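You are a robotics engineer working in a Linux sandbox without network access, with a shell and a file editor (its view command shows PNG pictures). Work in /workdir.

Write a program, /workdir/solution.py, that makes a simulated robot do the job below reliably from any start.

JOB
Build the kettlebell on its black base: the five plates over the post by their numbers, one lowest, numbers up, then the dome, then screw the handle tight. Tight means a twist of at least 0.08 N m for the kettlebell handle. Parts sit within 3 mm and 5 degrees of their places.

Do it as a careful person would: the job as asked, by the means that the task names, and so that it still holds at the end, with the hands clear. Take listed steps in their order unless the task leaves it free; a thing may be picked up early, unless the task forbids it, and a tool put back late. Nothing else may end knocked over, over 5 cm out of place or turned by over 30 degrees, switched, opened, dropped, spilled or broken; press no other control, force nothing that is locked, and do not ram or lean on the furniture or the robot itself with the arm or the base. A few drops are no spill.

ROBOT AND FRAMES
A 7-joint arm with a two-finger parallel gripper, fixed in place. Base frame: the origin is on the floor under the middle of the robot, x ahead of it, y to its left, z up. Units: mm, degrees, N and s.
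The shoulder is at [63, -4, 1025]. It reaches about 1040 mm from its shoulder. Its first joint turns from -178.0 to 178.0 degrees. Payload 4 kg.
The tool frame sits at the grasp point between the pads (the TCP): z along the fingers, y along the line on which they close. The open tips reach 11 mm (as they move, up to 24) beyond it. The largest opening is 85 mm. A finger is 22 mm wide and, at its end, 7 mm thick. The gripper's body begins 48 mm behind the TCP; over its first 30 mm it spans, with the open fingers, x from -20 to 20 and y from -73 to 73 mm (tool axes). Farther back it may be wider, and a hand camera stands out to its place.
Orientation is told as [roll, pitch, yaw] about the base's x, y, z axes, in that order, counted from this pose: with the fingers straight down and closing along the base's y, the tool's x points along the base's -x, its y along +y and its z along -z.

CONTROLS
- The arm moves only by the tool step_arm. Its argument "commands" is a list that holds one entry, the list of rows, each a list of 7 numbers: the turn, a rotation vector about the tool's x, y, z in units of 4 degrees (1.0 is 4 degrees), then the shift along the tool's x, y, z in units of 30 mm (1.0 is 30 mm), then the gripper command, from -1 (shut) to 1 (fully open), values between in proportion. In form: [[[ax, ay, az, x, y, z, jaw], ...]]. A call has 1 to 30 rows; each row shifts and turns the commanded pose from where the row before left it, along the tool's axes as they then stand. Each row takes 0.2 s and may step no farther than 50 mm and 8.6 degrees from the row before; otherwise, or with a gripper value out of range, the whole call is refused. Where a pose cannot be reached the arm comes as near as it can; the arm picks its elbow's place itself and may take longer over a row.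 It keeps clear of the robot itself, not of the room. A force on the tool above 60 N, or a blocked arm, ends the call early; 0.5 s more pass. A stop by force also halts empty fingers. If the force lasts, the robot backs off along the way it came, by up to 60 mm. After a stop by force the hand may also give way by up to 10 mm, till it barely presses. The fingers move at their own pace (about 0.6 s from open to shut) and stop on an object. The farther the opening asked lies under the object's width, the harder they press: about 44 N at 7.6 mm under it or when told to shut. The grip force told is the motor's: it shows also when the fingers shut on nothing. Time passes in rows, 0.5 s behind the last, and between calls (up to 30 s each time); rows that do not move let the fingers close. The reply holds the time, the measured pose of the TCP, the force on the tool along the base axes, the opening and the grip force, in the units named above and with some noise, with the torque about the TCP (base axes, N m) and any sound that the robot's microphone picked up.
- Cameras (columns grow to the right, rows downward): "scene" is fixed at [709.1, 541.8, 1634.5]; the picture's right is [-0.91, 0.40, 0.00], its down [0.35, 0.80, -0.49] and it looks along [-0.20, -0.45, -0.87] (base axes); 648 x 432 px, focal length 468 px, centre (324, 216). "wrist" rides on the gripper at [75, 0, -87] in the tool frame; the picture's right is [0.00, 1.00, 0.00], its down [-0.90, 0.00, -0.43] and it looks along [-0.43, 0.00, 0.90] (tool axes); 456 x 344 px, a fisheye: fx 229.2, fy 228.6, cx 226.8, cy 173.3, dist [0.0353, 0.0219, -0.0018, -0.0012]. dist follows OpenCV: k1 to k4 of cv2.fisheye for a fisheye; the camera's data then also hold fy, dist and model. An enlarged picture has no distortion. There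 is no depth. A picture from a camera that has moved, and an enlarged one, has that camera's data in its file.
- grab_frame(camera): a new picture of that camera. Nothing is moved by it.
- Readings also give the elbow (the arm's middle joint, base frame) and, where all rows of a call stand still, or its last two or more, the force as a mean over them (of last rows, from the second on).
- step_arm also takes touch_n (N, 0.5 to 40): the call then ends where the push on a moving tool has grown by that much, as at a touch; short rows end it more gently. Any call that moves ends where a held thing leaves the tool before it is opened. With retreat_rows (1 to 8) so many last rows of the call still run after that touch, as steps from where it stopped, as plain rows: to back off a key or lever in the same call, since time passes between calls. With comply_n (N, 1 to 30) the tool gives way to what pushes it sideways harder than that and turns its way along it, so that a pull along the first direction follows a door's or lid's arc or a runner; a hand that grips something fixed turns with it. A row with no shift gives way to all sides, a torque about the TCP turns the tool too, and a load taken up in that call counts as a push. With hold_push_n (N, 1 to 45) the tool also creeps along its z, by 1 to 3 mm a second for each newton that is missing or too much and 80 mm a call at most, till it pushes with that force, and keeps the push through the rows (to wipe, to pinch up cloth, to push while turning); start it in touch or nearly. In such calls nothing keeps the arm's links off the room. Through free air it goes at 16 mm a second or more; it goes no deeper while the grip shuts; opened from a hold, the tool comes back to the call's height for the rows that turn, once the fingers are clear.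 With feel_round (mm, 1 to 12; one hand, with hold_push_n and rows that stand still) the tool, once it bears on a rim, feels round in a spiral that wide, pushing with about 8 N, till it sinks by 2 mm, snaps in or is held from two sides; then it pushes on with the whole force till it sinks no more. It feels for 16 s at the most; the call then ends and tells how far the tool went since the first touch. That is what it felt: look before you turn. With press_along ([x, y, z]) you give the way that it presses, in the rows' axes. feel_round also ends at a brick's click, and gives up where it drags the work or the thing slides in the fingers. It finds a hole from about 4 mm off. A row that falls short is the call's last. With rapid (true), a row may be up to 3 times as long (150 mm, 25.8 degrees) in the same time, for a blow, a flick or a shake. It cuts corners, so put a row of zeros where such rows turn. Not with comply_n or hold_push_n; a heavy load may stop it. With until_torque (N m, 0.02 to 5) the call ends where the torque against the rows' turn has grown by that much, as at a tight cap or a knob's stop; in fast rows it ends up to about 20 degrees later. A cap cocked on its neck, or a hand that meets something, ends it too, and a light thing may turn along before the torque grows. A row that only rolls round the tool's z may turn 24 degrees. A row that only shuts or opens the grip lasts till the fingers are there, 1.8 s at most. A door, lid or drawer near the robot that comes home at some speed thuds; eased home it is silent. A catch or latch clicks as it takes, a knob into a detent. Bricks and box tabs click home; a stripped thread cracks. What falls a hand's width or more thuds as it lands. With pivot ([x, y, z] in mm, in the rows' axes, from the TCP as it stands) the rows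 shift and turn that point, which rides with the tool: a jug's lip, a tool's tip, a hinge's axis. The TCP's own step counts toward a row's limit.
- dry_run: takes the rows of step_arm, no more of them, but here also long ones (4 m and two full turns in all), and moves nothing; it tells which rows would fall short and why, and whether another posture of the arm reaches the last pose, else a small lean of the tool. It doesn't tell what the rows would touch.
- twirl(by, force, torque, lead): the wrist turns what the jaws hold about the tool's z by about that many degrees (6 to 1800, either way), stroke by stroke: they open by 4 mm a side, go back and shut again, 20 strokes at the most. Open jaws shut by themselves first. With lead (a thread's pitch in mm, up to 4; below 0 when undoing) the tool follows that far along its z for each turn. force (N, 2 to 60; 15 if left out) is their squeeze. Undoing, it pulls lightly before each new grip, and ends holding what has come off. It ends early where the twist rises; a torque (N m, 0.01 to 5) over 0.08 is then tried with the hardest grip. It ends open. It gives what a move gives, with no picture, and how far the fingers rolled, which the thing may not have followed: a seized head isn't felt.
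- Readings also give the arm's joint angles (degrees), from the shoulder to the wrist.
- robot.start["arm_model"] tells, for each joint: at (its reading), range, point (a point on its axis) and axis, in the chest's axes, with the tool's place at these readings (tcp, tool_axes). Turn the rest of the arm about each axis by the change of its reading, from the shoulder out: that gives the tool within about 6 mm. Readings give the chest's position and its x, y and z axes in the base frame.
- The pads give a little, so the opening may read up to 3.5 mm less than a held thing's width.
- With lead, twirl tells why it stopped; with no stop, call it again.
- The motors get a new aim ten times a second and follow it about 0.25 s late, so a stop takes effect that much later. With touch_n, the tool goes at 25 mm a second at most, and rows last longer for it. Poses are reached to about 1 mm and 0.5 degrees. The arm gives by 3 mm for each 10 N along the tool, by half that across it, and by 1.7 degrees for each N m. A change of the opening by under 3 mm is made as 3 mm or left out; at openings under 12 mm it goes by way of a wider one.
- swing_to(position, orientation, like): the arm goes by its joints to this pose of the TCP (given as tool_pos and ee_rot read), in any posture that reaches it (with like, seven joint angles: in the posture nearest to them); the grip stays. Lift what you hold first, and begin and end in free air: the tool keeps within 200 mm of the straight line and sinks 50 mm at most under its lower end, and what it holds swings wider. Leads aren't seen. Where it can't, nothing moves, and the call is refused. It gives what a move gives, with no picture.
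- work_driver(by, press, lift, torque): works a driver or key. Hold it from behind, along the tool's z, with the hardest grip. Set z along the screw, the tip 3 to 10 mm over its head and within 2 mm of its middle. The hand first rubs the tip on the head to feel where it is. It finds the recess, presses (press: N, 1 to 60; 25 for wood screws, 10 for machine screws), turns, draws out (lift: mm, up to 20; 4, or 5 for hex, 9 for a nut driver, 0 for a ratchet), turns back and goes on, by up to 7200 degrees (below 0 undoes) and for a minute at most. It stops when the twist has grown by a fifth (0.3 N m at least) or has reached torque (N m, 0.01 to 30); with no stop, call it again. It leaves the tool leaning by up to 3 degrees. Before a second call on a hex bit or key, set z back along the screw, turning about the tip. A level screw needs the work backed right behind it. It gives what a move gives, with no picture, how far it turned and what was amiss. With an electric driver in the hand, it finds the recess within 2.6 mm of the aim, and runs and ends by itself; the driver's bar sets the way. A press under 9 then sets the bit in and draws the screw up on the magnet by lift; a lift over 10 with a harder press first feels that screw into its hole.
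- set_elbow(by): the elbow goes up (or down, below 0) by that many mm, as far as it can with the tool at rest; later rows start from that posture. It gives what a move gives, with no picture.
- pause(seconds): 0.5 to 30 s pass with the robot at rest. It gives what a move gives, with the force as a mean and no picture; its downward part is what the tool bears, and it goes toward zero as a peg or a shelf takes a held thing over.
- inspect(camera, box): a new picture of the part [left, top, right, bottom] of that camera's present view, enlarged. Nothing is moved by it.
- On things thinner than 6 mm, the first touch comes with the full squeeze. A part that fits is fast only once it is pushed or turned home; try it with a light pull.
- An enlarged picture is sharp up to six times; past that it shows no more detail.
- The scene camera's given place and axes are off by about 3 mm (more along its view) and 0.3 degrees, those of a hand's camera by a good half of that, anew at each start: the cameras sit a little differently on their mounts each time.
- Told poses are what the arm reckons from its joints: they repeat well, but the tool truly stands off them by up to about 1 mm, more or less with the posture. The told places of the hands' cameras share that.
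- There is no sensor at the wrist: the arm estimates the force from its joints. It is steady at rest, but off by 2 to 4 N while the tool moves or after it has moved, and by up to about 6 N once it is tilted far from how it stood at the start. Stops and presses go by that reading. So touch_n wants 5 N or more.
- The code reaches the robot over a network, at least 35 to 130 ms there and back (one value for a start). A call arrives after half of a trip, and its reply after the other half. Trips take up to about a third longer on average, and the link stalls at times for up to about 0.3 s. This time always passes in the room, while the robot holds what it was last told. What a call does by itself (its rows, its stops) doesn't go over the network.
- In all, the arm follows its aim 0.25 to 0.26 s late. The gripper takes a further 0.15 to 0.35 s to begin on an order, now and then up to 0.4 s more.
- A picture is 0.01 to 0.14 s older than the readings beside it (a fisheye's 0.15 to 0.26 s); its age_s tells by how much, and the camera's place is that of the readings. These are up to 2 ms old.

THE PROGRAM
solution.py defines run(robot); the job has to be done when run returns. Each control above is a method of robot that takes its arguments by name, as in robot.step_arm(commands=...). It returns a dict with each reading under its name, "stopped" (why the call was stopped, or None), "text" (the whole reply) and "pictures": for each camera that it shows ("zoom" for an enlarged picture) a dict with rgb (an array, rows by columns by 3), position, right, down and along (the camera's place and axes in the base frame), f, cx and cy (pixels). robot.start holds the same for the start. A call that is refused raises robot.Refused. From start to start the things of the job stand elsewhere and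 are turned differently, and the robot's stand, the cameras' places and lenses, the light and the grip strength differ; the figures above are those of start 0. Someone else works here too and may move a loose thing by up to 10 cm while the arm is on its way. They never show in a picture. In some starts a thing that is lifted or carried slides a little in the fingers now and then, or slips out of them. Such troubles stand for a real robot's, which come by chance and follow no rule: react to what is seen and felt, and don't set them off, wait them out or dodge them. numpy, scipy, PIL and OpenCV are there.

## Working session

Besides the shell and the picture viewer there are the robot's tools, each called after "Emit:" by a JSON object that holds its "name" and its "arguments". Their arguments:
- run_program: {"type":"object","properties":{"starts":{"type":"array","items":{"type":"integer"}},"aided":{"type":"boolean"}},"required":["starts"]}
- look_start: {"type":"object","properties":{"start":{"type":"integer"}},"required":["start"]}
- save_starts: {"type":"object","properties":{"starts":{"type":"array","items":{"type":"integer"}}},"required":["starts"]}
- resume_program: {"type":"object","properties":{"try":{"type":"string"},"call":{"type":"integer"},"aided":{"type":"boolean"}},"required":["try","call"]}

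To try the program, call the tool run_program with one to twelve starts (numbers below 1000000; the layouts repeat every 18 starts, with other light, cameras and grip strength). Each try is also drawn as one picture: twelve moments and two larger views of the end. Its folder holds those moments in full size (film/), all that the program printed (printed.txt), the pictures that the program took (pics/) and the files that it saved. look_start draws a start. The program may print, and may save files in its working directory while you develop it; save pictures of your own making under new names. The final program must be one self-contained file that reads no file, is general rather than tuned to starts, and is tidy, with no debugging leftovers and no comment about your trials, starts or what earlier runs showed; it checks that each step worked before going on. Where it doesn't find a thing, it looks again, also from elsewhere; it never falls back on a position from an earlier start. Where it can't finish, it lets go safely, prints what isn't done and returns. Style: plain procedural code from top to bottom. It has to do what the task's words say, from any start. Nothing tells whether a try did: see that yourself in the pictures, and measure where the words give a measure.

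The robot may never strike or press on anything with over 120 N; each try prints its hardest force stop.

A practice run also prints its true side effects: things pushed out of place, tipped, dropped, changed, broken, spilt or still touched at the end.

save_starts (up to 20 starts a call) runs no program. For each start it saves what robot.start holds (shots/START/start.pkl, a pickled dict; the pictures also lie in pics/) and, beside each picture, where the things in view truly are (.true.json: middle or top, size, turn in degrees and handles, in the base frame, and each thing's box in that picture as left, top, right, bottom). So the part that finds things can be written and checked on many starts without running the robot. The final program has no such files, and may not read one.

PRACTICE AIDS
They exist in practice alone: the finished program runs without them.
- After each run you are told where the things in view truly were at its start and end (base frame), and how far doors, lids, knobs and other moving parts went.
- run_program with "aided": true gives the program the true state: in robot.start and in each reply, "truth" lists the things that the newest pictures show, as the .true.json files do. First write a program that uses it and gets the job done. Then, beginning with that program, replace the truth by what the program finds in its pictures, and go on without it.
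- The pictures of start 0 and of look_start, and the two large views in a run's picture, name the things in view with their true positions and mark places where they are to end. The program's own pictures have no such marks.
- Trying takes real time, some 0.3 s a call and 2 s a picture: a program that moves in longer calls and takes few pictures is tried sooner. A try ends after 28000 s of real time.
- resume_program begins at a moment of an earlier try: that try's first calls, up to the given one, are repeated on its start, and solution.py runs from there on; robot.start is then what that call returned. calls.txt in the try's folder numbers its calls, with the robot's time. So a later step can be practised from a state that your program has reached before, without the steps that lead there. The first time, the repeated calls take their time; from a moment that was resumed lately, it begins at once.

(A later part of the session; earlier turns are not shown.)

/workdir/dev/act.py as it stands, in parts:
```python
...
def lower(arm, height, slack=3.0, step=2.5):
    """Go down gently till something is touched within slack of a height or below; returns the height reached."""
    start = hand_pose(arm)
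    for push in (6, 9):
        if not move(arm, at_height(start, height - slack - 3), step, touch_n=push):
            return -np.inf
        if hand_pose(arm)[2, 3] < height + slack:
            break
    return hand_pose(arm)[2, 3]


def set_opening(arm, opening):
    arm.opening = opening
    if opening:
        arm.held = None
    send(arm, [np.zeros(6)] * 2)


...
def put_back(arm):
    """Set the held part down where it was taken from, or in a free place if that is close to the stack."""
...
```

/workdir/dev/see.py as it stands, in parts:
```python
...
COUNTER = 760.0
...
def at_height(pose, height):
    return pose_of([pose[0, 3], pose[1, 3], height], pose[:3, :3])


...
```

```bash
cd /workdir; sed -n '421,$p' dev/act.py; cat dev/log.py
```

```text
def hand_for(arm, position, heading):
    """The hand's pose that holds the part level with its origin at a position."""
    axes = leaning_hand(position, heading, LOOKING_LEAN * (arm.held.name != 'handle'))[:3, :3]
    axes = rotation_between(axes @ arm.held.inside[:3, 2], Z) @ axes
    return pose_of(position - axes @ arm.held.inside[:3, 3], axes)


def see_held(arm):
    """Measure how the held part sits in the hand; returns the picture."""
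    name, pose = arm.held.name, held_pose(arm)
    cam = photograph(arm, around(middle_of(name, pose), 72 if name == 'handle' else 62))
    pose, share = best_fit([cam], name, pose, rise=4, lean=4)
    inside = np.linalg.inv(cam['tool'] @ pose_of(GRIP_POINT)) @ pose
    note('held', name, round(share, 2), np.round(inside[:3, 3] - arm.held.inside[:3, 3], 1),
         np.round(Rotation.from_matrix(inside[:3, :3] @ arm.held.inside[:3, :3].T).as_rotvec(degrees=True), 1))
    if share < 0.5:
        raise Mishap(f'cannot see how {name} sits in the hand')
    arm.held.inside = inside
    return cam


def set_down(arm, goal):
    """Lower the held part at a pose on the counter till it bears, and open the fingers."""
    name, hand = arm.held.name, goal @ np.linalg.inv(arm.held.inside)
    settle(arm, shifted(hand, 16 * Z), 20)
    short = lower(arm, hand[2, 3], 12) - hand[2, 3]
    note('set down', name, round(short, 1))
    if abs(short) > 12:
        arm.fallen.add(name)
    if short < -12:
        lower(arm, COUNTER)
    move(arm, shifted(hand_pose(arm), 0.7 * Z))
    set_opening(arm, grip_sizes(name)[0] + 12 * (name == 'handle'))
    arm.known[name] = goal


def put_back(arm):
    """Set the held part down where it was taken from, or in a free place if that is close to the stack."""
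    goal = arm.held.home
    if np.linalg.norm((middle_of(arm.held.name, goal) - post_top(arm))[:2]) < 120:
        goal = shifted(goal, (free_place(arm) - middle_of(arm.held.name, goal)) * [1, 1, 0])
    rise(arm)
    move(arm, within_reach(arm, at_height(goal @ np.linalg.inv(arm.held.inside), hand_pose(arm)[2, 3])), 25)
    set_down(arm, goal)


def rise(arm):
    """Go straight up, till the fingers and what they hold are clear of the stack."""
    hand = hand_pose(arm)
    hanging = max(0, hand[2, 3] - held_pose(arm)[2, 3] - 12) if arm.held else 0
    if hand[2, 3] < TRAVEL + hanging:
        move(arm, within_reach(arm, at_height(hand, TRAVEL + hanging)), 20)


# ---------------------------------------------------------------- plates and dome

def post_top(arm):
    return np.array([*arm.known['base'][:2, 3], COUNTER + POST_HEIGHT])


def aim_at_post(arm):
    """Bring the held part's hole just over the post, by sighting the post through it."""
    heading, blind = azimuth(arm, post_top(arm)), 0
    rise(arm)
    move(arm, hand_for(arm, post_top(arm) + 18 * Z, heading), 30)
    for _ in range(7):
        settle(arm, hand_for(arm, post_top(arm) + 14 * Z, heading))
        cam = see_held(arm)
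        tip = find_tip(cam, post_top(arm), (arm.held.name, held_pose(arm)))
        if tip is None:
            blind += 1
            if blind > 1:
                return False
            continue
        move_stack_to(arm, tip)
        note('aim', np.round(tip, 1), np.round(held_pose(arm)[:3, 3] - tip, 1), round(tilt_of(held_pose(arm)), 1))
        if np.linalg.norm(held_pose(arm)[:2, 3] - tip[:2]) < 2 and tilt_of(held_pose(arm)) < 2.5:
            settle(arm, hand_for(arm, tip + 5 * Z, heading))
            return True
    return False


def press_down(arm, count, **options):
    send(arm, [np.zeros(6)] * count, hold_push_n=10, press_along=(-hand_pose(arm)[2, :3]).tolist(), **options)


def slide_down_post(arm):
    """Lower the held part along the post till it rests on the stack."""
    seat = seat_height(len(arm.stacked))
    for _ in range(4):
        lower(arm, hand_pose(arm)[2, 3] - held_pose(arm)[2, 3] + seat, step=3.5)
        gap = held_pose(arm)[2, 3] - seat
        note('down', round(gap, 1), arm.reading['force'])
        if -3.5 < gap < 11:
            return
        if gap < 0:
            break
        if gap + seat > COUNTER + POST_HEIGHT - 3:
            press_down(arm, 3, feel_round=4)
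        else:
            press_down(arm, 5, comply_n=4)
    raise Mishap(f'{arm.held.name} did not go down the post')


def stack_part(arm, name):
    if name in arm.stacked:
        try:
            find_stack(arm)
            return check_stack(arm)
        except Mishap:
            arm.stacked.remove(name)
            arm.known.pop(name, None)
            arm.fallen.add(name)
    if not arm.stack_seen:
        find_post(arm)
    pick_up(arm, name)
    arm.vacant += [arm.held.home[:3, 3]] * (name != 'dome')
    try:
        if not aim_at_post(arm):
            arm.stack_seen = False
            find_stack(arm)
            if not aim_at_post(arm):
                raise Mishap('the post is not under the hole')
        slide_down_post(arm)
    except Mishap:
        if not arm.held and np.linalg.norm((hand_pose(arm)[:3, 3] - post_top(arm))[:2]) < 12:
            arm.stacked.append(name)
        raise
    pose = held_pose(arm)
    move(arm, shifted(hand_pose(arm), Z))
    set_opening(arm, grip_sizes(name)[0])
    arm.stacked.append(name)
    arm.known[name] = pose
    check_stack(arm)
    arm.stack_seen = True


# ---------------------------------------------------------------- the handle

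def free_place(arm):
    """Of the places that the plates have left, a near one that is well clear of the stack."""
    return 20 * X + max(arm.vacant, key=lambda p: min(np.linalg.norm((p - post_top(arm))[:2]), 300) - 0.3 * abs(p[1] + 100)
                        - max(0, np.linalg.norm((p - arm.shoulder)[:2]) - 520))


def shift_handle(arm, target):
    """Carry the handle as it lies or stands to a free place, with its bar pointing outward."""
    pick_up(arm, 'handle', 'shift')
    home, hand = arm.held.home, hand_pose(arm)
    heading = heading_and_lean(home @ np.linalg.inv(arm.held.inside))[0]
    axes = turn(Z, azimuth(arm, target) - heading) @ home[:3, :3]
    goal = pose_of([*(target - axes @ (50 * Z))[:2], home[2, 3]], axes)
    path = np.linspace(middle_of('handle', home), target, 20)
    lift = POST_HEIGHT + 15 if np.linalg.norm((path - post_top(arm))[:, :2], axis=1).min() < 135 else 25
    there = shifted(goal @ np.linalg.inv(arm.held.inside), lift * Z)
    move(arm, within_reach(arm, at_height(hand, max(hand[2, 3] + 25, there[2, 3]))), 20)
    move(arm, there, 25)
    set_down(arm, goal)
    rise(arm)


def upend_handle(arm, target):
    """Take the lying handle by its bar, roll it about the bar and stand it on its hub."""
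    pick_up(arm, 'handle', 'upend')
    home, outward = arm.held.home, azimuth(arm, target)
    heading = heading_and_lean(hand_pose(arm))[0]
    side = np.sign(np.cross(direction(heading), -home[:3, 2])[2])
    goals = [pose_of([*target[:2], COUNTER], turn(Z, bearing(home[:3, 0]) + outward + side * swing - heading))
             for swing in (35, 50, 20)]
    goal = max(goals, key=lambda g: min(clearance(arm, shifted(g @ np.linalg.inv(arm.held.inside), 30 * Z)), 30))
    note('upend', side, [round(clearance(arm, shifted(g @ np.linalg.inv(arm.held.inside), 30 * Z))) for g in goals])
    move(arm, at_height(hand_pose(arm), COUNTER + BAR_HEIGHT + 20), 20)
    move(arm, shifted(goal @ np.linalg.inv(arm.held.inside), 24 * Z), 20)
    see_held(arm)
    set_down(arm, goal)
    hand = hand_pose(arm)
    move(arm, shifted(hand, -45 * unit(hand[:3, 2] * [1, 1, 0])), 15)
    unfold(arm)


def stand_handle_ready(arm):
    """Get the handle to stand on its hub in a free place, where it can be taken from straight above."""
    if 'handle' not in arm.known:
        survey(arm, ['handle'])
    target, pose = free_place(arm), arm.known['handle']
    if np.linalg.norm((middle_of('handle', pose) - target)[:2]) > 50 or not lies_level('handle', pose):
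        shift_handle(arm, target)
    if tilt_of(arm.known['handle']) > 45:
        upend_handle(arm, target)


def twist(arm, angle, per_row=6.0, **options):
    """Turn the hand clockwise about its axis, following the thread down; tells whether the torque stopped it."""
    count = int(np.ceil(abs(angle) / per_row))
    return send(arm, [[0, 0, angle / count, 0, 0, PITCH * angle / count / 360]] * count, **options)


def swing_left(arm):
    """How much farther the hand may turn clockwise."""
    return wrap(heading_and_lean(hand_pose(arm))[0] - azimuth(arm, post_top(arm))) - STROKE_END


def hold_handle_over_post(arm):
    """Take the upright handle, hold it just over the post and see that neither has moved."""
    stand_handle_ready(arm)
    find_post(arm)
    pick_up(arm, 'handle', 'screw')
    if tilt_of(arm.held.home) > 45:
        raise Mishap('the handle did not stay upright')
    post = post_top(arm)
    heading = azimuth(arm, post) + STROKE_END + FIRST_STROKE
    above = hand_for(arm, post + 22 * Z, heading)
    move(arm, within_reach(arm, at_height(hand_pose(arm), above[2, 3])), 25)
    move(arm, within_reach(arm, above), 25)
    settle(arm, hand_for(arm, post + 14 * Z, heading))
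    cam, planned = photograph(arm, around(post + 40 * Z, 70)), held_pose(arm)
    pose, share = best_fit([cam], 'handle', planned, rise=0.5, lean=0.3)
    dome, seen = best_fit([dict(cam, tube=spine_of(pose))], 'dome', arm.known['dome'], rise=0.5)
    note('over post', round(share, 2), np.round(pose[:3, 3] - planned[:3, 3], 1), round(seen, 2), np.round(dome[:2, 3] - post[:2], 1))
    if seen < 0.5 or np.linalg.norm(dome[:2, 3] - post[:2]) > 4:
        arm.stack_seen = False
        raise Mishap('the stack is not under the handle')
    if share < 0.55 or np.linalg.norm(pose[:2, 3] - planned[:2, 3]) > 6:
        raise Mishap('the handle has slid in the fingers')


def thread_holds(arm):
    """Pull lightly at the handle; tells whether it stayed on the post."""
    before = hand_pose(arm)[2, 3]
    send(arm, [[0, 0, 0, 0, 0, -3]] * 5 + [np.zeros(6)] * 2, touch_n=30)
    note('pull', round(hand_pose(arm)[2, 3] - before, 1), arm.reading['force'])
    if hand_pose(arm)[2, 3] > before + 4 and arm.reading['force'][2] > -11:
        return False
    send(arm, [[0, 0, 0, 0, 0, 3]] * 3, touch_n=30)
    return True


def start_thread(arm):
    """Set the handle on the post, feeling for the hole if need be, and turn it till the thread holds it."""
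    hold_handle_over_post(arm)
    above, post = hand_pose(arm), post_top(arm)
    for feel in (False, True):
        landed = lower(arm, above[2, 3] - 14 - THREAD_LEAD_IN, 5)
        note('on post', np.round(held_pose(arm)[:3, 3] - post, 1), arm.reading['force'])
        if landed == -np.inf:
            arm.stack_seen = False
            raise Mishap('the handle missed the post')
        if feel and held_pose(arm)[2, 3] > post[2] - 3:
            press_down(arm, 3, feel_round=5)
            note('felt', np.round(held_pose(arm)[:3, 3] - post, 1), arm.reading['force'])
        stopped = twist(arm, swing_left(arm), hold_push_n=8, until_torque=0.6)
        note('first stroke', stopped, np.round(held_pose(arm)[:3, 3] - post, 1), arm.reading['force'])
        if thread_holds(arm):
            return let_go_of_bar(arm)
        move(arm, at_height(hand_pose(arm), above[2, 3]), 10)
        settle(arm, above)
    raise Mishap('the thread did not catch')


def let_go_of_bar(arm):
    """Open the fingers, note how the handle on the post is turned, and rise above it."""
    hand = hand_pose(arm)
    arm.known['handle'] = pose_of(post_top(arm) - (THREAD_LEAD_IN + 4) * Z, turn(Z, heading_and_lean(hand)[0]))
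    set_opening(arm, 50)
    move(arm, within_reach(arm, at_height(hand, ABOVE_HANDLE)), 20)


def see_handle_on_post(arm):
    """From the side, find how the handle stands on the post; returns the gap between it and the dome."""
    post, last = post_top(arm), arm.known['handle']
    outward = azimuth(arm, post)
    heading = max((outward - 90, outward + 90), key=lambda h: abs((direction(h) - direction(outward)) @ last[:3, 1]))
    view = post - 110 * direction(outward) + 35 * direction(heading)
    move(arm, within_reach(arm, at_height(hand_pose(arm), ABOVE_HANDLE)))
    move(arm, leaning_hand([*view[:2], ABOVE_HANDLE], heading, 0))
    cam = photograph(arm, around(middle_of('handle', last), 85))
    for yaws in ([0], range(-90, 90, 12)):
        pose, share = max((best_fit([cam], 'handle', last @ pose_of(np.zeros(3), turn(Z, yaw)), rise=5) for yaw in yaws),
                          key=lambda found: found[1])
        sight, off = middle_of('handle', pose) - cam['position'], post - pose[:3, 3]
        pose = shifted(pose, sight * (off[:2] @ sight[:2]) / (sight[:2] @ sight[:2]))
        note('on the post', round(share, 2), np.round(off, 1), np.round(pose[:3, 3] - [*post[:2], seat_height(6)], 1),
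             round(wrap(bearing(pose[:3, 0]) - bearing(last[:3, 0])), 1))
        if share > 0.55 and np.linalg.norm(off[:2]) < 8 and np.linalg.norm((pose[:3, 3] - post)[:2]) < 3.5:
            arm.known['handle'] = pose_of([*post[:2], pose[2, 3]], pose[:3, :3])
            return pose[2, 3] - seat_height(6)
    find_stack(arm)
    arm.known['handle'] = pose_of([*post_top(arm)[:2], last[2, 3]], last[:3, :3])
    raise Mishap('the handle is not seen on the post')


def grip_bar(arm):
    """Grip the handle on the post from the heading that leaves the longest stroke."""
    straighten(arm)
    post, pose = post_top(arm), arm.known['handle']
    start = azimuth(arm, post) + STROKE_END + 85
    axes = hand_axes(start + (bearing(pose[:3, 0]) - start) % 180, np.zeros(3))
    grip = pose_of(place(pose, (BAR_HEIGHT - BAR_DEPTH) * Z), axes)
    move(arm, within_reach(arm, at_height(grip, ABOVE_HANDLE)))
    settle(arm, at_height(grip, ABOVE_HANDLE - 8))
    if move(arm, grip, 5, touch_n=15):
        raise Mishap('the fingers did not get down beside the bar')
    set_opening(arm, 0)
    if abs(arm.reading['width'] - grip_sizes('handle')[1]) > 3:
        raise Mishap('the grip on the bar failed')


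def standing_torque(arm):
    """The torque about the vertical, as a mean of a few readings at rest."""
    readings = [arm.robot.pause(seconds=0.5)['torque'][2] for _ in range(4)]
    note('torque', readings)
    return np.mean(readings)


def turn_home(arm):
    """Turn on a little from a stop and open the fingers; returns the torque that the handle was bearing."""
    twist(arm, 12, 1.5)
    loaded = standing_torque(arm)
    set_opening(arm, 50)
    return loaded - standing_torque(arm)


def tighten(arm):
    """Screw the handle down, stroke by stroke, till it bears a firm twist and is seen to sit on the dome."""
    see_handle_on_post(arm)
    for _ in range(12):
        grip_bar(arm)
        stopped = twist(arm, swing_left(arm), until_torque=0.3)
        note('stroke', stopped, round(swing_left(arm), 1), arm.reading['force'], arm.reading['torque'], arm.reading['width'])
        tight = stopped and turn_home(arm) > TIGHT
        let_go_of_bar(arm)
        if tight and see_handle_on_post(arm) < 2.5:
            return
    raise Mishap('the handle does not get tight')


# ---------------------------------------------------------------- the job

def set_up(robot):
    start = robot.start
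    lens = start['pictures']['wrist']
    eye = pose_of(lens['position'], np.c_[lens['right'], lens['down'], lens['along']])
    shoulder = np.array(start['chest position']) + [start['arm_model']['point'][0][0], 0, 0]
    return SimpleNamespace(robot=robot, reading=start, lens=lens, mount=np.linalg.inv(tool_pose(start)) @ eye,
                           offset=np.zeros(3), shoulder=shoulder, opening=85, held=None, known={}, stacked=[],
                           vacant=[], fallen=set(), stack_seen=False)


def find_parts(arm):
    """Look the counter over; what is missed now is sought again when its turn comes."""
    unfold(arm)
    try:
        survey(arm, [*PLATE_RADIUS, 'base', 'dome', 'handle'])
    except Mishap as trouble:
        print(trouble)
    arm.stack_seen = 'base' in arm.known


def find_post(arm):
    if not arm.stack_seen:
        find_stack(arm)
    arm.stack_seen = False
    check_stack(arm)
    arm.stack_seen = True


def draw_back(arm):
    """After a mishap: set down what is held, free the fingers and rise clear."""
    if arm.held:
        put_back(arm)
    set_opening(arm, max(arm.opening, min(arm.reading['width'] + 12, 85)))
    rise(arm)
    straighten(arm)


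def attempt(arm, task, step, *arguments):
    """Try a step till it works, a few times at most, drawing back after each mishap."""
    for _ in range(TRIES):
        try:
            step(arm, *arguments)
            return True
        except (Mishap, arm.robot.Refused) as trouble:
            print(f'{task}: {trouble}')
        for _ in range(3):
            try:
                draw_back(arm)
                break
            except (Mishap, arm.robot.Refused) as trouble:
                print(f'drawing back: {trouble}')
    return False


def run(robot):
    arm = set_up(robot)
    steps = [('find the parts', find_parts), ('calibrate the camera', calibrate, 1), ('find the post', find_post),
             *((f'stack plate {number}', stack_part, number) for number in PLATE_RADIUS),
             ('put on the dome', stack_part, 'dome'), ('start the handle on its thread', start_thread),
             ('screw the handle tight', tighten), ('move the hand clear', unfold)]
    while steps and attempt(arm, *steps[0]):
        steps.pop(0)
    print('Not done: ' + ', '.join(step[0] for step in steps) if steps else 'The kettlebell is built.')


import pickle as _pk
_L = SimpleNamespace(n=0, arm=None, T={})
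def note(*a):
    with open('notes.txt', 'a') as o: print('%5.1f #%d' % (_L.arm.reading['clock'], _L.n), *a, file=o)
_print = print
def print(*a, **k):
    if 'file' not in k: note('PRINT', *a)
    _print(*a, **k)
_set_up, _photo, _send = set_up, photograph, send
class _Spy:
    def __init__(s, r): s.r = r; s.start = r.start; s.Refused = r.Refused
    def __getattr__(s, k):
        def f(**kw):
            r = getattr(s.r, k)(**kw)
            if r.get('truth'): _L.T = {t['name']: t for t in r['truth']}
            if 'tool_pos' in r:
                h = _L.arm and _L.arm.held
                tn = h and ({1: 'red', 2: 'orange', 3: 'yellow', 4: 'green', 5: 'blue'}[h.name] + ' weight plate' if h.name in PLATE_RADIUS else 'kettlebell ' + h.name)
                tt = h and {t['name']: t for t in r.get('truth') or []}.get(tn)
                slid = tt and ('SLID', np.round(np.array(tt['centre']) - place(tool_pose(r) @ pose_of(GRIP_POINT) @ h.inside, Z * {'dome': 13, 'handle': 53}.get(h.name, 5)), 1).tolist(), tt['tilt'])
                with open('moves.txt', 'a') as o:
                    print(r['clock'], k, len(kw.get('commands', [[]])[0]), {a: b for a, b in kw.items() if a != 'commands'}, r['tool_pos'], r['ee_rot'], 'F', r['force'], 'T', r['torque'], 'w', r['width'], r['finger_force'], r['joint angles'], r['stopped'], slid or '',
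                          [l for l in r['text'].split('\n') if l.split(':')[0] not in ('clock', 'tool_pos', 'ee_rot', 'force', 'torque', 'width', 'finger_force', 'joint angles', 'elbow', 'chest position', 'chest axes', 'mean force', "joints allow a turn about the tool's z of") and not l.startswith('stopped')], file=o)
            return r
        return f
def set_up(robot):
    _L.arm = _set_up(_Spy(robot)); return _L.arm
def photograph(arm, points):
    import sys
    cam = _photo(arm, points); _L.n += 1
    _pk.dump(dict(cam={k: v for k, v in cam.items() if k != 'log'}, truth=_L.T, known={k: v.copy() for k, v in arm.known.items()}, held=arm.held and dict(vars(arm.held)), grip=GRIP_POINT, stacked=list(arm.stacked), who=sys._getframe(1).f_code.co_name, clock=arm.reading['clock']), open('c%03d.pkl' % _L.n, 'wb'))
    return cam
```

```bash
cd /workdir; for s in 37 45 36 40; do echo "== $s"; grep -E "PRINT|torque|stroke|touch|on the post|pull|set down|down " runs/015_start$s/notes.txt | cut -c1-170; done
```

```text
== 37
 63.1 #13 touch 1 -0.0
 83.2 #14 down -0.9 [1.0, -5.8, 7.6]
 97.3 #17 touch 2 -0.2
117.2 #18 down 2.9 [-2.3, -1.2, -3.3]
133.7 #21 touch 3 -0.0
152.6 #22 down -0.7 [-3.0, -0.3, -2.5]
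167.4 #25 touch 4 -0.2
181.6 #26 down -0.8 [-1.4, -3.7, -0.4]
195.1 #29 touch 5 -0.5
211.8 #30 down -0.8 [-1.3, -1.7, 4.7]
226.7 #33 touch dome 0.1
241.8 #34 down 0.5 [-1.3, -2.4, -2.0]
254.7 #37 touch handle 1.3
259.6 #37 PRINT start the handle on its thread: the part slipped out of the fingers
278.2 #42 touch handle 1.8
288.9 #42 set down handle -1.5
305.1 #44 touch handle 1.3
318.6 #45 set down handle -0.1
344.6 #48 touch handle -0.2
368.2 #49 first stroke False [ 0.  -0.2 -3.5] [-2.9, -3.0, 6.1]
370.1 #49 pull 0.2 [-1.4, -2.2, -19.7]
381.5 #50 on the post 0.9 [ 0.8 -0.1  8.5] [-0.3 -0.3  5.7] 0.5
398.1 #50 stroke False -0.4 [-1.9, -5.2, 2.5] [-0.02, -0.1, -0.04] 20.4
418.0 #50 stroke False 0.0 [-1.2, -5.4, 0.0] [-0.01, 0.23, 0.01] 20.4
440.8 #50 stroke False -0.3 [-2.3, -6.8, 2.6] [0.48, 0.14, 0.01] 20.4
463.9 #50 stroke False -0.1 [-4.2, -2.3, 2.4] [0.13, -0.13, -0.01] 20.4
485.1 #50 stroke False -0.2 [0.3, -4.7, 1.5] [0.19, 0.13, -0.01] 20.4
507.6 #50 stroke False -0.1 [-0.3, -5.1, 2.8] [0.23, 0.15, 0.06] 20.4
530.5 #50 stroke False -0.4 [-0.1, -6.7, 2.8] [0.36, 0.17, 0.01] 20.4
547.6 #50 stroke True 114.3 [-1.4, -2.6, 2.9] [0.32, -0.24, -0.34] 20.8
549.8 #50 torque [0.77, 0.69, 0.58, 0.51]
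555.7 #50 torque [-0.02, -0.02, -0.04, -0.03]
566.5 #51 on the post 0.83 [ 0.2 -0.9 17.2] [-0.6  0.4 -1.5] 2.2
571.6 #51 PRINT The kettlebell is built.
== 45
 49.4 #9 touch 1 -1.2
 71.4 #10 down -0.0 [-1.0, -1.6, -2.2]
 87.4 #13 touch 2 -0.5
104.4 #14 down 0.1 [1.3, 0.4, -1.3]
120.3 #17 touch 3 -0.4
143.1 #18 down -0.6 [3.9, 0.2, -1.5]
162.0 #21 touch 4 -inf
162.0 #21 PRINT stack plate 4: the fingers did not get down beside 4
174.7 #23 touch 4 -0.9
190.1 #24 down -0.2 [1.2, -1.0, -1.1]
202.9 #27 touch 5 -0.9
219.4 #28 down -0.7 [0.2, -1.1, -1.1]
233.7 #31 touch dome -0.1
248.4 #32 down 0.8 [2.4, -1.3, -3.8]
263.6 #35 touch handle 1.1
272.2 #35 set down handle -0.8
286.0 #37 touch handle 1.0
297.7 #38 set down handle -0.4
320.7 #41 touch handle -0.7
344.9 #42 first stroke False [ 2.7  1.4 -9.8] [2.0, 0.0, 5.1]
346.9 #42 pull 0.4 [6.6, 0.9, -15.3]
358.7 #43 on the post 0.89 [0.7 0.2 8.4] [-0.4 -0.5  6.1] -0.1
373.8 #43 stroke False 0.2 [4.9, -0.2, -1.7] [0.01, 0.16, 0.13] 20.4
398.8 #43 stroke False 0.1 [0.2, 4.2, 0.2] [-0.14, 0.26, 0.09] 20.4
419.5 #43 stroke False -0.1 [1.0, -2.2, 0.2] [0.02, 0.11, 0.1] 20.4
443.5 #43 stroke False 0.1 [-2.1, -0.5, 0.8] [0.08, 0.17, 0.08] 20.4
466.7 #43 stroke False -0.1 [0.5, -0.1, 0.6] [-0.02, 0.05, 0.08] 20.4
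487.2 #43 stroke False -0.1 [3.9, 2.3, 0.7] [0.04, 0.14, 0.18] 20.4
508.7 #43 stroke False 0.1 [5.2, 3.0, -0.2] [0.05, 0.32, 0.16] 20.4
529.2 #43 stroke True 112.2 [0.3, 0.6, 1.6] [-0.03, 0.09, -0.18] 20.7
531.4 #43 torque [0.69, 0.6, 0.56, 0.49]
537.1 #43 torque [0.06, 0.1, 0.11, 0.11]
548.2 #44 on the post 0.9 [-0.   0.8 15. ] [ 0.4 -0.3 -0.7] 7.7
553.6 #44 PRINT The kettlebell is built.
== 36
 45.7 #9 touch 1 -0.1
 65.8 #10 down -0.5 [-2.5, -0.2, -1.3]
 82.7 #13 touch 2 -0.6
 88.7 #13 PRINT stack plate 2: the part slipped out of the fingers
104.3 #17 touch 2 0.4
119.2 #18 down -0.6 [0.1, -2.9, -1.0]
136.0 #21 touch 3 0.1
155.6 #22 down -0.4 [-3.1, -1.2, -3.8]
169.7 #25 touch 4 0.1
188.1 #26 down -0.0 [-1.0, 0.1, 0.3]
206.7 #29 touch 5 -0.5
221.4 #30 down -1.0 [-0.1, -0.7, 0.2]
235.1 #33 touch dome 0.1
249.5 #35 down 0.4 [-0.4, -1.7, -3.2]
262.9 #38 touch handle 1.7
273.1 #38 set down handle -1.1
289.5 #40 touch handle 1.4
303.1 #41 set down handle -0.3
331.1 #44 touch handle 0.4
356.0 #45 first stroke False [ 0.5  0.1 -0.2] [-5.4, 1.6, 2.4]
358.0 #45 pull 0.1 [-2.1, 2.3, -20.4]
369.9 #46 on the post 0.89 [-0.2  0.6  9.3] [-0.2 -0.2  6.3] 0.2
386.6 #46 stroke False 0.2 [-4.0, 0.9, 2.2] [0.17, -0.27, 0.03] 20.5
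406.3 #46 stroke False 0.1 [-2.8, 2.7, 2.6] [-0.06, -0.82, -0.08] 20.5
430.5 #46 stroke False -0.1 [2.6, 0.8, -0.6] [0.03, -0.06, 0.0] 20.5
453.0 #46 stroke False 0.0 [0.2, 1.6, 0.5] [0.02, -0.18, -0.05] 20.5
472.8 #46 stroke False 0.0 [1.0, 4.5, -0.3] [-0.26, -0.3, 0.06] 20.5
494.9 #46 stroke False 0.3 [-3.0, 1.7, 1.1] [-0.12, -0.34, 0.03] 20.5
515.6 #46 stroke False -0.4 [0.2, 1.8, 2.0] [0.13, -0.62, 0.01] 20.5
532.0 #46 stroke True 110.5 [-2.1, 3.2, 1.0] [-0.44, -0.43, -0.58] 20.9
534.2 #46 torque [0.83, 0.74, 0.63, 0.54]
539.9 #46 torque [-0.1, -0.11, -0.1, -0.11]
550.6 #47 on the post 0.88 [-0.6 -0.1 16.3] [ 0.3 -0.2 -0.9] 3.6
555.7 #47 PRINT The kettlebell is built.
== 40
 47.9 #9 touch 1 -0.8
 69.8 #10 down 0.6 [-1.2, 0.4, -2.7]
 83.8 #13 touch 2 -0.5
102.1 #14 down -0.0 [0.5, 0.3, -1.4]
115.7 #17 touch 3 -0.7
135.4 #18 down -0.0 [0.3, 1.3, -3.2]
148.2 #21 touch 4 -0.9
165.6 #22 down 0.4 [1.2, 1.2, -1.2]
183.5 #25 touch 5 -0.8
201.2 #26 down -0.4 [0.5, 1.2, -2.8]
216.4 #29 touch dome -0.9
233.4 #30 down 1.3 [1.7, 0.5, -3.9]
248.8 #33 touch handle 1.3
257.5 #33 set down handle -1.0
272.2 #35 touch handle 1.2
284.6 #36 set down handle -0.6
309.4 #39 touch handle 0.6
334.6 #40 first stroke False [ -1.9   0.5 -10.5] [-5.5, -1.1, 4.1]
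336.5 #40 pull 0.1 [-5.3, -1.2, -11.7]
348.7 #41 on the post 0.88 [ 1.  -0.1  8.8] [-0.4 -0.5  5.2] 0.1
368.7 #41 stroke False 0.0 [-8.3, -1.2, 0.7] [0.28, -0.22, -0.09] 20.5
393.7 #41 stroke False -0.1 [-4.3, -1.5, 0.4] [0.34, 0.05, 0.13] 20.5
414.0 #41 stroke False 0.4 [-4.0, -0.7, 0.8] [0.47, 0.15, -0.01] 20.5
434.9 #41 stroke False 0.0 [-5.5, 0.5, 1.3] [0.25, -0.24, -0.03] 20.5
462.5 #41 stroke False 0.1 [-7.5, -0.9, -0.1] [0.21, -0.25, -0.04] 20.5
490.9 #41 stroke False 0.0 [-4.8, 1.0, 0.1] [0.08, 0.07, 0.17] 20.5
514.8 #41 stroke False 0.0 [-5.3, -1.6, 1.2] [0.29, -0.04, 0.23] 20.5
539.1 #41 stroke True 88.4 [-0.3, 2.0, -0.1] [0.06, 0.09, -0.13] 20.5
541.2 #41 torque [0.73, 0.66, 0.59, 0.52]
546.8 #41 torque [0.1, 0.08, 0.09, 0.08]
557.0 #42 on the post 0.85 [-1.3 -1.  16.3] [ 0.3 -0.3  0.6] 1.9
562.6 #42 PRINT The kettlebell is built.
```

```bash
cd /workdir; awk '$1>148 && $1<177' runs/015_start45/moves.txt | cut -c1-330; grep -E "^1(5|6|7)" runs/015_start45/notes.txt; echo; for s in 37 45 36 40; do echo == $s; grep SLID runs/015_start$s/moves.txt | sed -E 's/^([0-9.]+) ([a-z_]+) .*\(.SLID., (.*), ([0-9.]+)\).*/\1 \3 \4/' | awk '{printf "%s | ", $0} END {print ""}' | cut -c1-3500; done
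```

```text
151.8 step_arm 19 {} [693.4, 221.5, 919.8] [0.1, 31.8, -85.6] F [0.8, -0.2, -0.8] T [0.14, 0.12, 0.26] w 43.5 0.0 [-11.5, 63.8, -53.0, 49.0, 15.3, 72.9, 75.0] None  []
153.7 step_arm 5 {} [692.6, 220.5, 816.8] [-0.2, 32.2, -83.6] F [1.5, 0.7, 0.0] T [-0.19, 0.15, 0.22] w 43.5 0.0 [-12.4, 72.0, -52.7, 52.9, 18.9, 64.9, 79.5] None  []
154.9 step_arm 2 {} [692.3, 220.8, 804.0] [0.3, 32.1, -83.8] F [1.6, 0.6, 0.2] T [-0.1, 0.24, 0.24] w 43.5 0.0 [-12.7, 72.6, -52.3, 54.3, 19.2, 62.6, 79.4] None  []
155.9 step_arm 2 {} [691.9, 221.4, 802.9] [-0.3, 32.1, -84.1] F [1.6, 0.7, 0.9] T [-0.14, 0.2, 0.28] w 43.5 0.0 [-12.4, 72.9, -52.2, 53.6, 19.0, 63.4, 79.4] None  []
156.9 step_arm 2 {} [692.3, 220.1, 804.2] [0.3, 32.1, -83.8] F [1.4, 0.3, -0.3] T [0.01, 0.22, 0.27] w 43.5 0.0 [-12.8, 72.6, -52.3, 54.4, 19.1, 62.6, 79.5] None  []
157.9 step_arm 2 {} [692.1, 220.8, 803.0] [-0.2, 31.8, -84.1] F [2.1, -0.1, 1.2] T [-0.04, 0.26, 0.28] w 43.5 0.1 [-12.3, 72.7, -52.0, 53.8, 19.2, 63.2, 79.2] None  []
160.5 step_arm 10 {'touch_n': 6} [692.3, 221.5, 784.3] [-0.1, 31.8, -84.0] F [1.2, -0.1, 6.0] T [-0.09, 0.4, 0.38] w 44.1 0.3 [-12.3, 74.2, -51.5, 54.1, 19.5, 61.5, 79.9] None  []
162.0 step_arm 2 {} [692.8, 221.4, 784.3] [0.1, 32.3, -84.0] F [2.1, 1.0, 9.5] T [-0.07, 0.49, 0.27] w 43.5 1.5 [-12.5, 74.3, -51.8, 54.2, 19.3, 61.3, 80.2] None  []
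163.8 step_arm 2 {} [692.7, 221.2, 784.6] [0.0, 32.3, -84.1] F [1.7, 0.8, 0.0] T [0.02, 0.19, 0.21] w 55.2 0.1 [-12.6, 74.3, -51.7, 54.3, 19.3, 61.3, 80.2] None  []
166.2 step_arm 9 {} [691.9, 221.3, 912.6] [0.2, 31.8, -83.6] F [1.8, 0.9, -0.9] T [0.01, 0.32, 0.04] w 56.1 0.2 [-11.2, 64.8, -53.3, 48.3, 15.8, 73.8, 76.9] None  []
167.7 step_arm 2 {} [691.7, 220.5, 919.4] [-0.3, 32.2, -84.2] F [1.5, 1.0, -0.1] T [-0.02, 0.23, 0.04] w 43.2 0.0 [-11.2, 64.5, -53.4, 47.6, 15.3, 74.7, 76.6] None  []
169.6 step_arm 5 {} [692.8, 220.6, 817.1] [0.1, 32.1, -83.9] F [1.0, 0.5, -0.1] T [-0.12, 0.21, 0.11] w 43.2 0.1 [-12.2, 71.2, -51.0, 53.5, 17.1, 64.0, 80.0] None  []
170.8 step_arm 2 {} [692.1, 221.5, 803.3] [0.1, 32.1, -83.8] F [1.7, 1.7, -0.4] T [-0.34, 0.29, 0.09] w 43.2 0.1 [-12.5, 72.7, -52.0, 54.0, 18.8, 62.8, 79.6] None  []
173.7 step_arm 10 {'touch_n': 6} [692.4, 221.1, 784.5] [0.0, 32.1, -83.9] F [2.2, 0.4, 0.7] T [-0.06, 0.35, 0.22] w 43.2 0.2 [-12.4, 74.2, -51.4, 54.2, 19.1, 61.4, 80.4] stopped in row 10: the force on the tool changed by as much as was asked; the commanded pose now lies on the row's line, as far along as the tool got  []
174.7 step_arm 2 {} [692.2, 221.1, 784.5] [0.0, 31.8, -83.6] F [1.4, 0.2, 0.8] T [-0.06, 0.15, 0.15] w 43.2 0.1 [-12.1, 74.1, -51.3, 53.8, 19.2, 61.8, 80.4] None  []
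176.1 step_arm 2 {} [692.2, 221.0, 785.5] [0.0, 31.8, -83.6] F [1.2, -0.2, 2.6] T [-0.04, 0.25, 0.15] w 33.9 22.4 [-12.2, 74.1, -51.3, 53.8, 19.2, 61.9, 80.5] None  []
151.8 #20 look 4 25 0.81 (array([691.6, 225.4, 765.1]), 0)
153.7 #21 free 4 0.94 [691.6 225.7 764.9] 0.8
153.7 #21 close 4 0.94 [691.6 225.5 765. ]
162.0 #21 touch 4 -inf
162.0 #21 PRINT stack plate 4: the fingers did not get down beside 4
167.7 #22 look 4 25 0.84 (array([691.7, 225.9, 765.1]), 0)
169.6 #23 free 4 0.95 [691.8 226.  765. ] 0.9
169.6 #23 close 4 0.96 [691.8 225.8 765.1]
174.7 #23 touch 4 -0.9
176.1 #23 grip 4 33.9 [-0.1 -0.1  0.1]

== 37
66.9 [-0.1, -0.0, -0.2] 0 | 69.7 [0.6, -0.5, -3.9] 0 | 70.6 [-0.4, -0.1, -4.7] 0 | 71.6 [0.1, -0.5, -4.8] 1 | 72.8 [0.1, -0.9, 0.4] 1 | 73.7 [-0.4, -1.2, 1.3] 1 | 74.6 [-0.4, -1.2, 0.4] 1 | 75.6 [-1.0, -1.0, 0.5] 1 | 81.8 [-0.3, -1.1, 0.9] 1 | 83.2 [-0.2, -1.2, 0.9] 0 | 84.1 [-0.2, -1.3, 0.9] 0 | 101.5 [0.8, 0.2, -0.2] 0 | 104.6 [0.5, -0.1, 0.4] 0 | 105.6 [0.5, -0.3, 0.4] 0 | 106.5 [0.4, -0.1, 0.6] 0 | 107.5 [0.0, -0.3, 0.4] 0 | 108.4 [0.3, -0.1, 0.6] 0 | 109.6 [-0.6, -1.3, 1.2] 1 | 110.5 [-0.9, -1.4, 1.0] 1 | 111.5 [-1.0, -1.4, 0.8] 1 | 117.2 [-0.9, -1.2, 1.1] 1 | 118.1 [-0.9, -1.2, 0.5] 1 | 137.3 [-0.1, -0.1, 0.3] 0 | 141.1 [-0.0, 0.1, 0.4] 0 | 142.1 [0.3, 0.2, 0.4] 0 | 143.0 [0.2, -0.5, 0.1] 0 | 143.9 [0.6, 0.2, 0.1] 0 | 144.9 [0.0, -0.4, -0.0] 0 | 146.1 [-0.2, -1.6, 1.3] 0 | 147.1 [-0.5, -1.5, 0.7] 1 | 152.6 [-0.8, -1.2, 0.7] 0 | 153.5 [-0.7, -1.2, 0.6] 0 | 171.2 [0.1, 0.1, 0.7] 0 | 173.6 [-0.4, -0.5, 0.8] 0 | 174.5 [-0.6, -0.3, 1.0] 0 | 175.7 [-0.2, -1.2, 1.1] 1 | 176.7 [-0.4, -1.7, 1.1] 1 | 181.6 [-0.7, -1.2, 0.8] 0 | 182.6 [-0.7, -1.2, 0.5] 0 | 199.3 [-0.6, -0.7, 0.3] 0 | 201.6 [-1.0, 0.0, 0.6] 0 | 202.6 [-0.2, -0.5, -0.2] 0 | 203.7 [-0.5, -1.4, 1.2]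 1 | 204.7 [-0.2, -1.1, 1.1] 1 | 205.6 [-0.8, -1.0, 1.4] 1 | 206.6 [-0.1, -0.8, 0.6] 1 | 209.3 [-0.7, -1.4, 1.2] 1 | 211.8 [-0.6, -1.8, 0.8] 0 | 212.8 [-0.5, -1.8, 0.8] 0 | 230.1 [-0.6, -0.7, 0.3] 0 | 232.4 [0.0, -0.2, 0.2] 0 | 235.0 [0.7, 0.2, 0.2] 0 | 235.9 [0.2, 0.3, 0.2] 0 | 237.1 [-0.8, -2.0, -0.6] 0 | 238.0 [-1.3, -1.3, -0.3] 1 | 241.8 [-1.2, -1.9, -0.5] 0 | 242.8 [-1.0, -1.8, -0.5] 0 | 257.4 [-0.9, 0.8, 1.4] 98 | 259.6 [45.5, -45.0, -24.9] 98 | 280.9 [0.3, 1.1, 1.9] 98 | 282.5 [0.1, 0.8, 0.8] 98 | 283.4 [0.1, 1.2, 1.8] 98 | 284.5 [0.2, 0.9, 1.7] 98 | 285.4 [0.4, 0.6, 1.6] 98 | 286.4 [0.6, 0.7, 1.5] 98 | 288.9 [0.1, 1.1, 1.6] 98 | 289.9 [-0.0, 1.0, 1.4] 98 | 308.6 [0.7, 0.7, 0.9] 98 | 313.0 [-0.4, -1.4, 0.6] 1 | 314.2 [-1.0, -2.0, 0.1] 1 | 315.1 [-1.0, -1.2, 0.6] 1 | 316.1 [-1.1, -1.2, -0.0] 1 | 318.6 [-1.4, -2.0, 0.1] 1 | 319.6 [-1.1, -2.1, -0.3] 1 | 348.1 [0.7, -0.5, 1.0] 0 | 354.4 [-0.2, -0.5, -4.9] 1 | 355.3 [-0.2, -0.3, -5.4] 1 | 358.1 [-1.0, 0.4, -4.6] 0 | 364.6 [1.2, -0.3, -4.7] 0 | 368.2 [-0.8, -0.8, -5.5] 0 | 370.1 [0.4, -0.8, -5.7] 0 | 371.3 [0.3, -0.7, -5.7] 0 | 
== 45
53.2 [-0.0, 0.5, -0.7] 0 | 56.4 [0.2, 0.5, -0.6] 0 | 57.4 [0.5, 0.3, 0.2] 0 | 58.4 [0.6, 0.4, -0.1] 0 | 59.5 [0.2, 0.0, -0.5] 0 | 60.5 [0.6, 0.2, -0.6] 0 | 61.7 [0.4, -0.0, 0.3] 1 | 62.7 [0.8, -0.4, -0.2] 1 | 63.7 [0.5, -0.2, -0.1] 1 | 64.7 [-0.0, -0.3, 0.2] 1 | 71.4 [0.2, -0.2, 0.0] 0 | 72.4 [0.1, -0.2, -0.1] 0 | 91.2 [0.3, -0.2, 0.0] 0 | 96.0 [0.3, 0.7, -0.3] 0 | 97.0 [-0.0, 0.1, 0.1] 0 | 98.2 [0.2, 0.9, 0.5] 2 | 104.4 [0.3, 0.6, -0.1] 0 | 105.4 [0.3, 0.7, -0.1] 0 | 124.5 [-0.4, 0.4, 0.1] 0 | 129.2 [-0.1, -0.4, 0.4] 0 | 130.1 [-0.8, -0.2, 0.1] 0 | 131.3 [-0.9, -0.3, -0.0] 0 | 132.2 [-0.3, -0.5, 0.6] 0 | 133.2 [-0.1, -0.3, 0.4] 0 | 134.5 [-0.1, 0.7, 0.3] 1 | 135.5 [0.1, 0.9, 0.2] 1 | 136.5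 [0.6, 0.4, 0.2] 1 | 137.5 [0.3, 0.5, 0.8] 1 | 143.1 [0.5, 0.2, 0.6] 0 | 144.1 [0.5, 0.2, 0.5] 0 | 178.5 [0.4, -0.1, 0.1] 0 | 182.8 [0.3, 0.3, -0.8] 0 | 183.8 [-0.4, 0.2, -0.7] 1 | 185.1 [-0.0, 0.9, 0.7] 1 | 190.1 [0.8, 0.6, 0.2] 0 | 191.1 [0.8, 0.6, 0.2] 0 | 206.7 [0.9, -0.0, 0.3] 0 | 208.7 [0.8, 0.5, -0.1] 0 | 209.7 [1.0, 0.6, -0.0] 0 | 210.7 [0.3, -0.2, -0.2] 0 | 212.0 [0.6, 1.0, 0.7] 1 | 212.9 [-0.3, 0.7, 0.5] 1 | 213.9 [0.0, 0.5, 0.8] 1 | 214.9 [-0.4, 0.8, 0.5] 1 | 219.4 [0.6, 0.9, 0.7] 0 | 220.4 [0.5, 0.6, 1.0] 1 | 238.0 [1.0, 0.2, -0.6] 0 | 240.6 [0.2, 0.6, -0.6] 1 | 241.6 [0.3, 0.2, 0.0] 1 | 242.8 [0.6, 0.2, -0.6] 1 | 243.8 [0.3, 1.2, -0.8] 0 | 244.8 [0.9, 0.4, -0.2] 1 | 248.4 [0.2, 0.8, -0.8] 1 | 249.4 [0.2, 0.9, -0.8] 1 | 266.4 [-0.9, -0.3, 0.3] 98 | 268.6 [-0.7, -0.5, 1.4] 98 | 269.5 [-0.6, -0.9, 1.1] 98 | 272.2 [-0.8, -1.4, 0.6] 98 | 273.2 [-1.0, -1.3, 0.6] 98 | 289.5 [0.1, -1.0, -0.1] 98 | 293.9 [0.6, 0.7, 1.2] 1 | 295.2 [0.4, 1.0, 0.7] 0 | 297.7 [0.8, 0.8, 0.4] 0 | 298.7 [0.7, 0.6, 0.4] 0 | 324.2 [0.7, 0.9, 0.5] 0 | 329.4 [-0.5, 0.1, 0.4] 0 | 330.4 [-0.3, 0.3, 0.5] 0 | 331.4 [-0.9, 0.0, 1.0] 0 | 334.8 [-1.0, 0.2, 1.1] 0 | 341.4 [-0.3, -1.0, 1.3] 0 | 344.9 [-1.4, -0.8, 0.8] 0 | 346.9 [-0.7, -0.9, 0.4] 0 | 348.1 [-0.5, -0.9, 0.5] 0 | 
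== 36
50.0 [0.0, -0.0, 0.4] 0 | 52.0 [-0.4, -0.1, 0.5] 0 | 52.9 [-0.3, -0.1, -0.0] 0 | 53.9 [-0.3, 0.1, 0.7] 0 | 54.9 [-0.3, -0.0, -0.1] 0 | 55.9 [0.2, 0.1, -0.1] 0 | 57.1 [-0.1, 2.0, 0.9] 1 | 58.1 [-0.4, 0.9, 0.5] 1 | 59.0 [-0.9, 1.5, 0.8] 1 | 65.8 [-0.4, 1.8, 0.5] 0 | 66.8 [-0.5, 1.7, 0.1] 0 | 86.9 [0.1, 0.7, 0.5] 0 | 88.7 [-15.3, 26.1, -126.5] 7 | 108.1 [-0.2, -0.1, 1.0] 7 | 110.6 [0.0, 0.3, 0.3] 1 | 111.6 [0.7, -0.1, 0.2] 1 | 112.9 [-0.6, 1.0, 0.8] 0 | 119.2 [-0.4, 1.6, 0.6] 0 | 120.1 [-1.4, 0.7, 0.6] 0 | 140.2 [-0.3, 0.4, 0.3] 0 | 143.0 [-0.5, 0.4, -3.4] 1 | 144.0 [-0.6, 0.3, -3.0] 1 | 145.0 [-0.6, 0.5, -3.0] 0 | 146.0 [-1.1, 0.6, -3.1] 1 | 146.9 [-0.4, 0.6, -3.4] 1 | 148.2 [-0.2, 0.7, 0.4] 1 | 149.2 [-0.8, 1.2, 0.2] 1 | 150.2 [-0.1, 1.4, -0.1] 1 | 155.6 [-0.7, 1.1, 0.4] 0 | 156.5 [-0.7, 1.0, 0.3] 0 | 174.0 [-0.5, -0.5, 0.6] 0 | 177.0 [-0.4, 0.2, 1.2] 0 | 177.9 [-0.4, -0.1, 0.1] 0 | 178.9 [-0.9, 0.1, 0.3] 0 | 179.9 [-0.1, 0.2, 0.9] 0 | 181.2 [-0.8, 0.8, -0.2] 2 | 182.1 [-1.2, 0.9, 0.3] 2 | 183.1 [-0.5, 0.9, -0.1] 2 | 188.1 [-0.5, 1.8, 0.0] 0 | 189.1 [-0.5, 1.8, 0.1] 0 | 210.5 [0.2, 0.1, 0.3] 0 | 214.8 [0.7, 0.6, 0.0] 0 | 215.8 [0.5, 0.2, 0.2] 0 | 217.1 [-0.3, 1.9, 1.2] 1 | 221.4 [-0.4, 1.2, 1.0] 0 | 222.4 [-0.5, 1.2, 0.5] 0 | 239.4 [-0.7, -0.5, -0.4] 0 | 241.4 [-0.6, 0.3, -0.3] 0 | 242.3 [0.5, 0.5, -0.7] 0 | 243.6 [-1.2, 0.5, -0.7] 1 | 244.5 [-0.8, 0.8, 0.1] 1 | 245.7 [-0.8, 1.4, -0.3] 1 | 249.5 [-1.1, 1.2, -0.4] 0 | 250.5 [-1.1, 1.3, -0.5] 0 | 266.1 [-0.4, 1.1, 1.5] 98 | 268.6 [-1.2, 2.2, 0.9] 98 | 269.6 [-0.8, 2.0, 0.9] 98 | 270.6 [-1.0, 2.0, 1.0] 98 | 273.1 [-0.2, 2.0, 1.3] 98 | 274.1 [-0.7, 2.0, 1.2] 98 | 293.1 [0.7, 1.5, 1.0] 98 | 297.4 [-1.6, -0.5, 1.9] 1 | 298.6 [-0.7, 0.5, -0.1] 1 | 299.6 [-0.9, 0.1, 0.3] 1 | 300.6 [-1.3, -0.2, 0.9] 1 | 303.1 [-0.8, 0.2, 0.3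] 1 | 304.1 [-0.8, 0.3, 0.2] 1 | 334.7 [0.0, 0.7, 1.6] 0 | 341.1 [0.4, -0.5, -7.9] 0 | 342.0 [0.0, -1.0, -8.1] 0 | 344.4 [0.5, -0.3, -8.1] 0 | 345.9 [0.5, -0.2, -8.1] 0 | 352.4 [-1.4, 0.2, -8.2] 0 | 356.0 [-0.6, 0.7, -8.8] 0 | 358.0 [-0.3, 0.6, -8.9] 0 | 359.1 [-0.4, 0.7, -8.9] 0 | 
== 40
52.1 [0.6, 0.5, -0.7] 0 | 56.2 [-0.2, 0.1, -0.6] 0 | 57.2 [0.0, -0.0, -1.1] 0 | 58.1 [0.3, 0.3, -0.1] 0 | 59.1 [0.1, 0.3, -0.4] 0 | 60.0 [-0.4, -0.4, -0.5] 0 | 61.2 [-2.5, 0.3, -0.5] 2 | 62.1 [-1.6, 0.7, 0.1] 2 | 63.1 [-1.9, 0.7, -0.3] 2 | 69.8 [-1.9, -0.3, 0.4] 1 | 70.7 [-1.7, 0.7, 0.2] 1 | 88.0 [-2.2, -0.3, 0.4] 0 | 91.0 [-1.9, -0.4, 0.1] 0 | 91.9 [-2.2, -0.1, -0.1] 0 | 92.8 [-1.8, -0.1, -0.4] 0 | 93.8 [-2.1, 0.2, -0.1] 0 | 95.0 [-2.1, -0.0, 0.0] 2 | 95.9 [-1.5, 0.1, 0.4] 2 | 102.1 [-2.0, 0.1, 0.0] 0 | 103.0 [-2.0, 0.0, 0.0] 0 | 119.4 [-1.2, 1.0, 0.2] 0 | 123.0 [-2.1, -0.2, -0.3] 0 | 123.9 [-1.7, -0.2, -0.3] 0 | 124.9 [-2.1, 0.3, -0.6] 0 | 125.8 [-2.0, -0.3, -0.3] 0 | 126.8 [-1.6, 0.1, 0.1] 0 | 128.0 [-1.4, 0.7, -0.0] 0 | 128.9 [-1.8, -0.1, -0.3] 0 | 129.8 [-1.4, -0.0, 0.4] 0 | 135.4 [-2.4, 0.4, 0.0] 0 | 136.4 [-1.6, 0.7, 0.0] 0 | 152.4 [-2.1, -0.8, -0.5] 0 | 154.8 [-1.8, -0.7, 0.2] 0 | 155.7 [-2.1, -0.6, -0.2] 0 | 156.7 [-1.3, -0.2, 0.3] 0 | 157.8 [-1.9, 0.1, -0.7] 3 | 158.8 [-1.7, 0.1, -0.5] 2 | 159.7 [-1.8, -0.0, -0.8] 3 | 160.7 [-1.7, 0.2, -0.3] 3 | 165.6 [-1.8, 0.7, -0.4] 0 | 166.5 [-1.8, 0.7, -0.8] 0 | 187.7 [-0.4, -0.0, -0.1] 0 | 192.0 [0.7, -0.7, -0.1] 0 | 193.0 [0.7, 0.1, 0.3] 0 | 193.9 [0.6, 0.4, -0.3] 0 | 195.1 [-1.9, 0.0, 0.6] 2 | 196.0 [-1.9, 0.6, 0.3] 2 | 197.0 [-1.5, 0.4, 0.4] 1 | 201.2 [-2.2, 0.2, 0.4] 0 | 202.2 [-2.2, 0.1, 0.1] 0 | 220.6 [-1.4, -0.1, -0.8] 0 | 222.8 [-0.9, -0.1, -1.2] 1 | 223.7 [-0.7, -0.2, -1.5] 0 | 224.8 [-1.1, -0.6, -0.8] 1 | 225.8 [-1.6, -0.7, -0.5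] 1 | 226.9 [-2.0, 0.9, -0.3] 1 | 227.8 [-2.2, 0.8, -0.4] 1 | 228.8 [-2.1, 0.9, -0.8] 1 | 229.7 [-2.2, 0.8, -0.8] 1 | 233.4 [-2.4, 0.2, -0.3] 1 | 234.3 [-2.4, 0.4, -0.3] 1 | 251.5 [-2.3, -0.8, 0.5] 98 | 254.2 [-2.4, -0.1, 1.1] 98 | 255.2 [-2.0, -0.2, 0.7] 98 | 257.5 [-2.3, -0.7, 0.9] 98 | 258.5 [-2.5, -0.5, 0.9] 98 | 275.7 [-1.5, -1.3, 0.9] 98 | 280.0 [-1.6, 0.7, 1.3] 0 | 281.2 [-1.7, 1.5, 0.5] 0 | 282.1 [-1.9, 1.9, 1.1] 1 | 284.6 [-1.7, 1.3, 0.6] 1 | 285.6 [-1.8, 1.9, 0.4] 1 | 312.9 [-0.9, 0.3, 1.5] 0 | 317.9 [1.2, -0.1, 1.6] 2 | 318.8 [0.2, -0.7, 1.7] 0 | 319.8 [0.8, -0.4, 1.8] 0 | 320.7 [0.7, -0.2, 1.5] 0 | 321.6 [0.5, -0.3, 1.8] 0 | 324.5 [0.5, -0.7, 2.1] 0 | 331.0 [-0.4, 0.1, 2.1] 0 | 334.6 [0.2, 0.4, 1.5] 0 | 336.5 [0.6, 0.5, 1.4] 0 | 337.7 [0.6, 0.5, 1.4] 0 | 
```

```bash
cd /workdir; python - <<'E'
import re
s=open('dev/act.py').read()
s=s.replace("at_height(start, height - slack - 3), step","at_height(start, height - slack - 7), step")
s=s.replace('''    if arm.held:
        put_back(arm)
    set_opening(arm, max(''','''    try:
        if arm.held:
            put_back(arm)
    except Mishap:
        if arm.held:
            arm.fallen.add(arm.held.name)
            lower(arm, COUNTER)
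    set_opening(arm, max(''')
open('dev/act.py','w').write(s)
E
sh dev/build.sh; cat dev/build.sh
```

```text
cd /workdir && cat dev/see.py dev/act.py dev/log.py $1 > solution.py && python -c "import solution"
```

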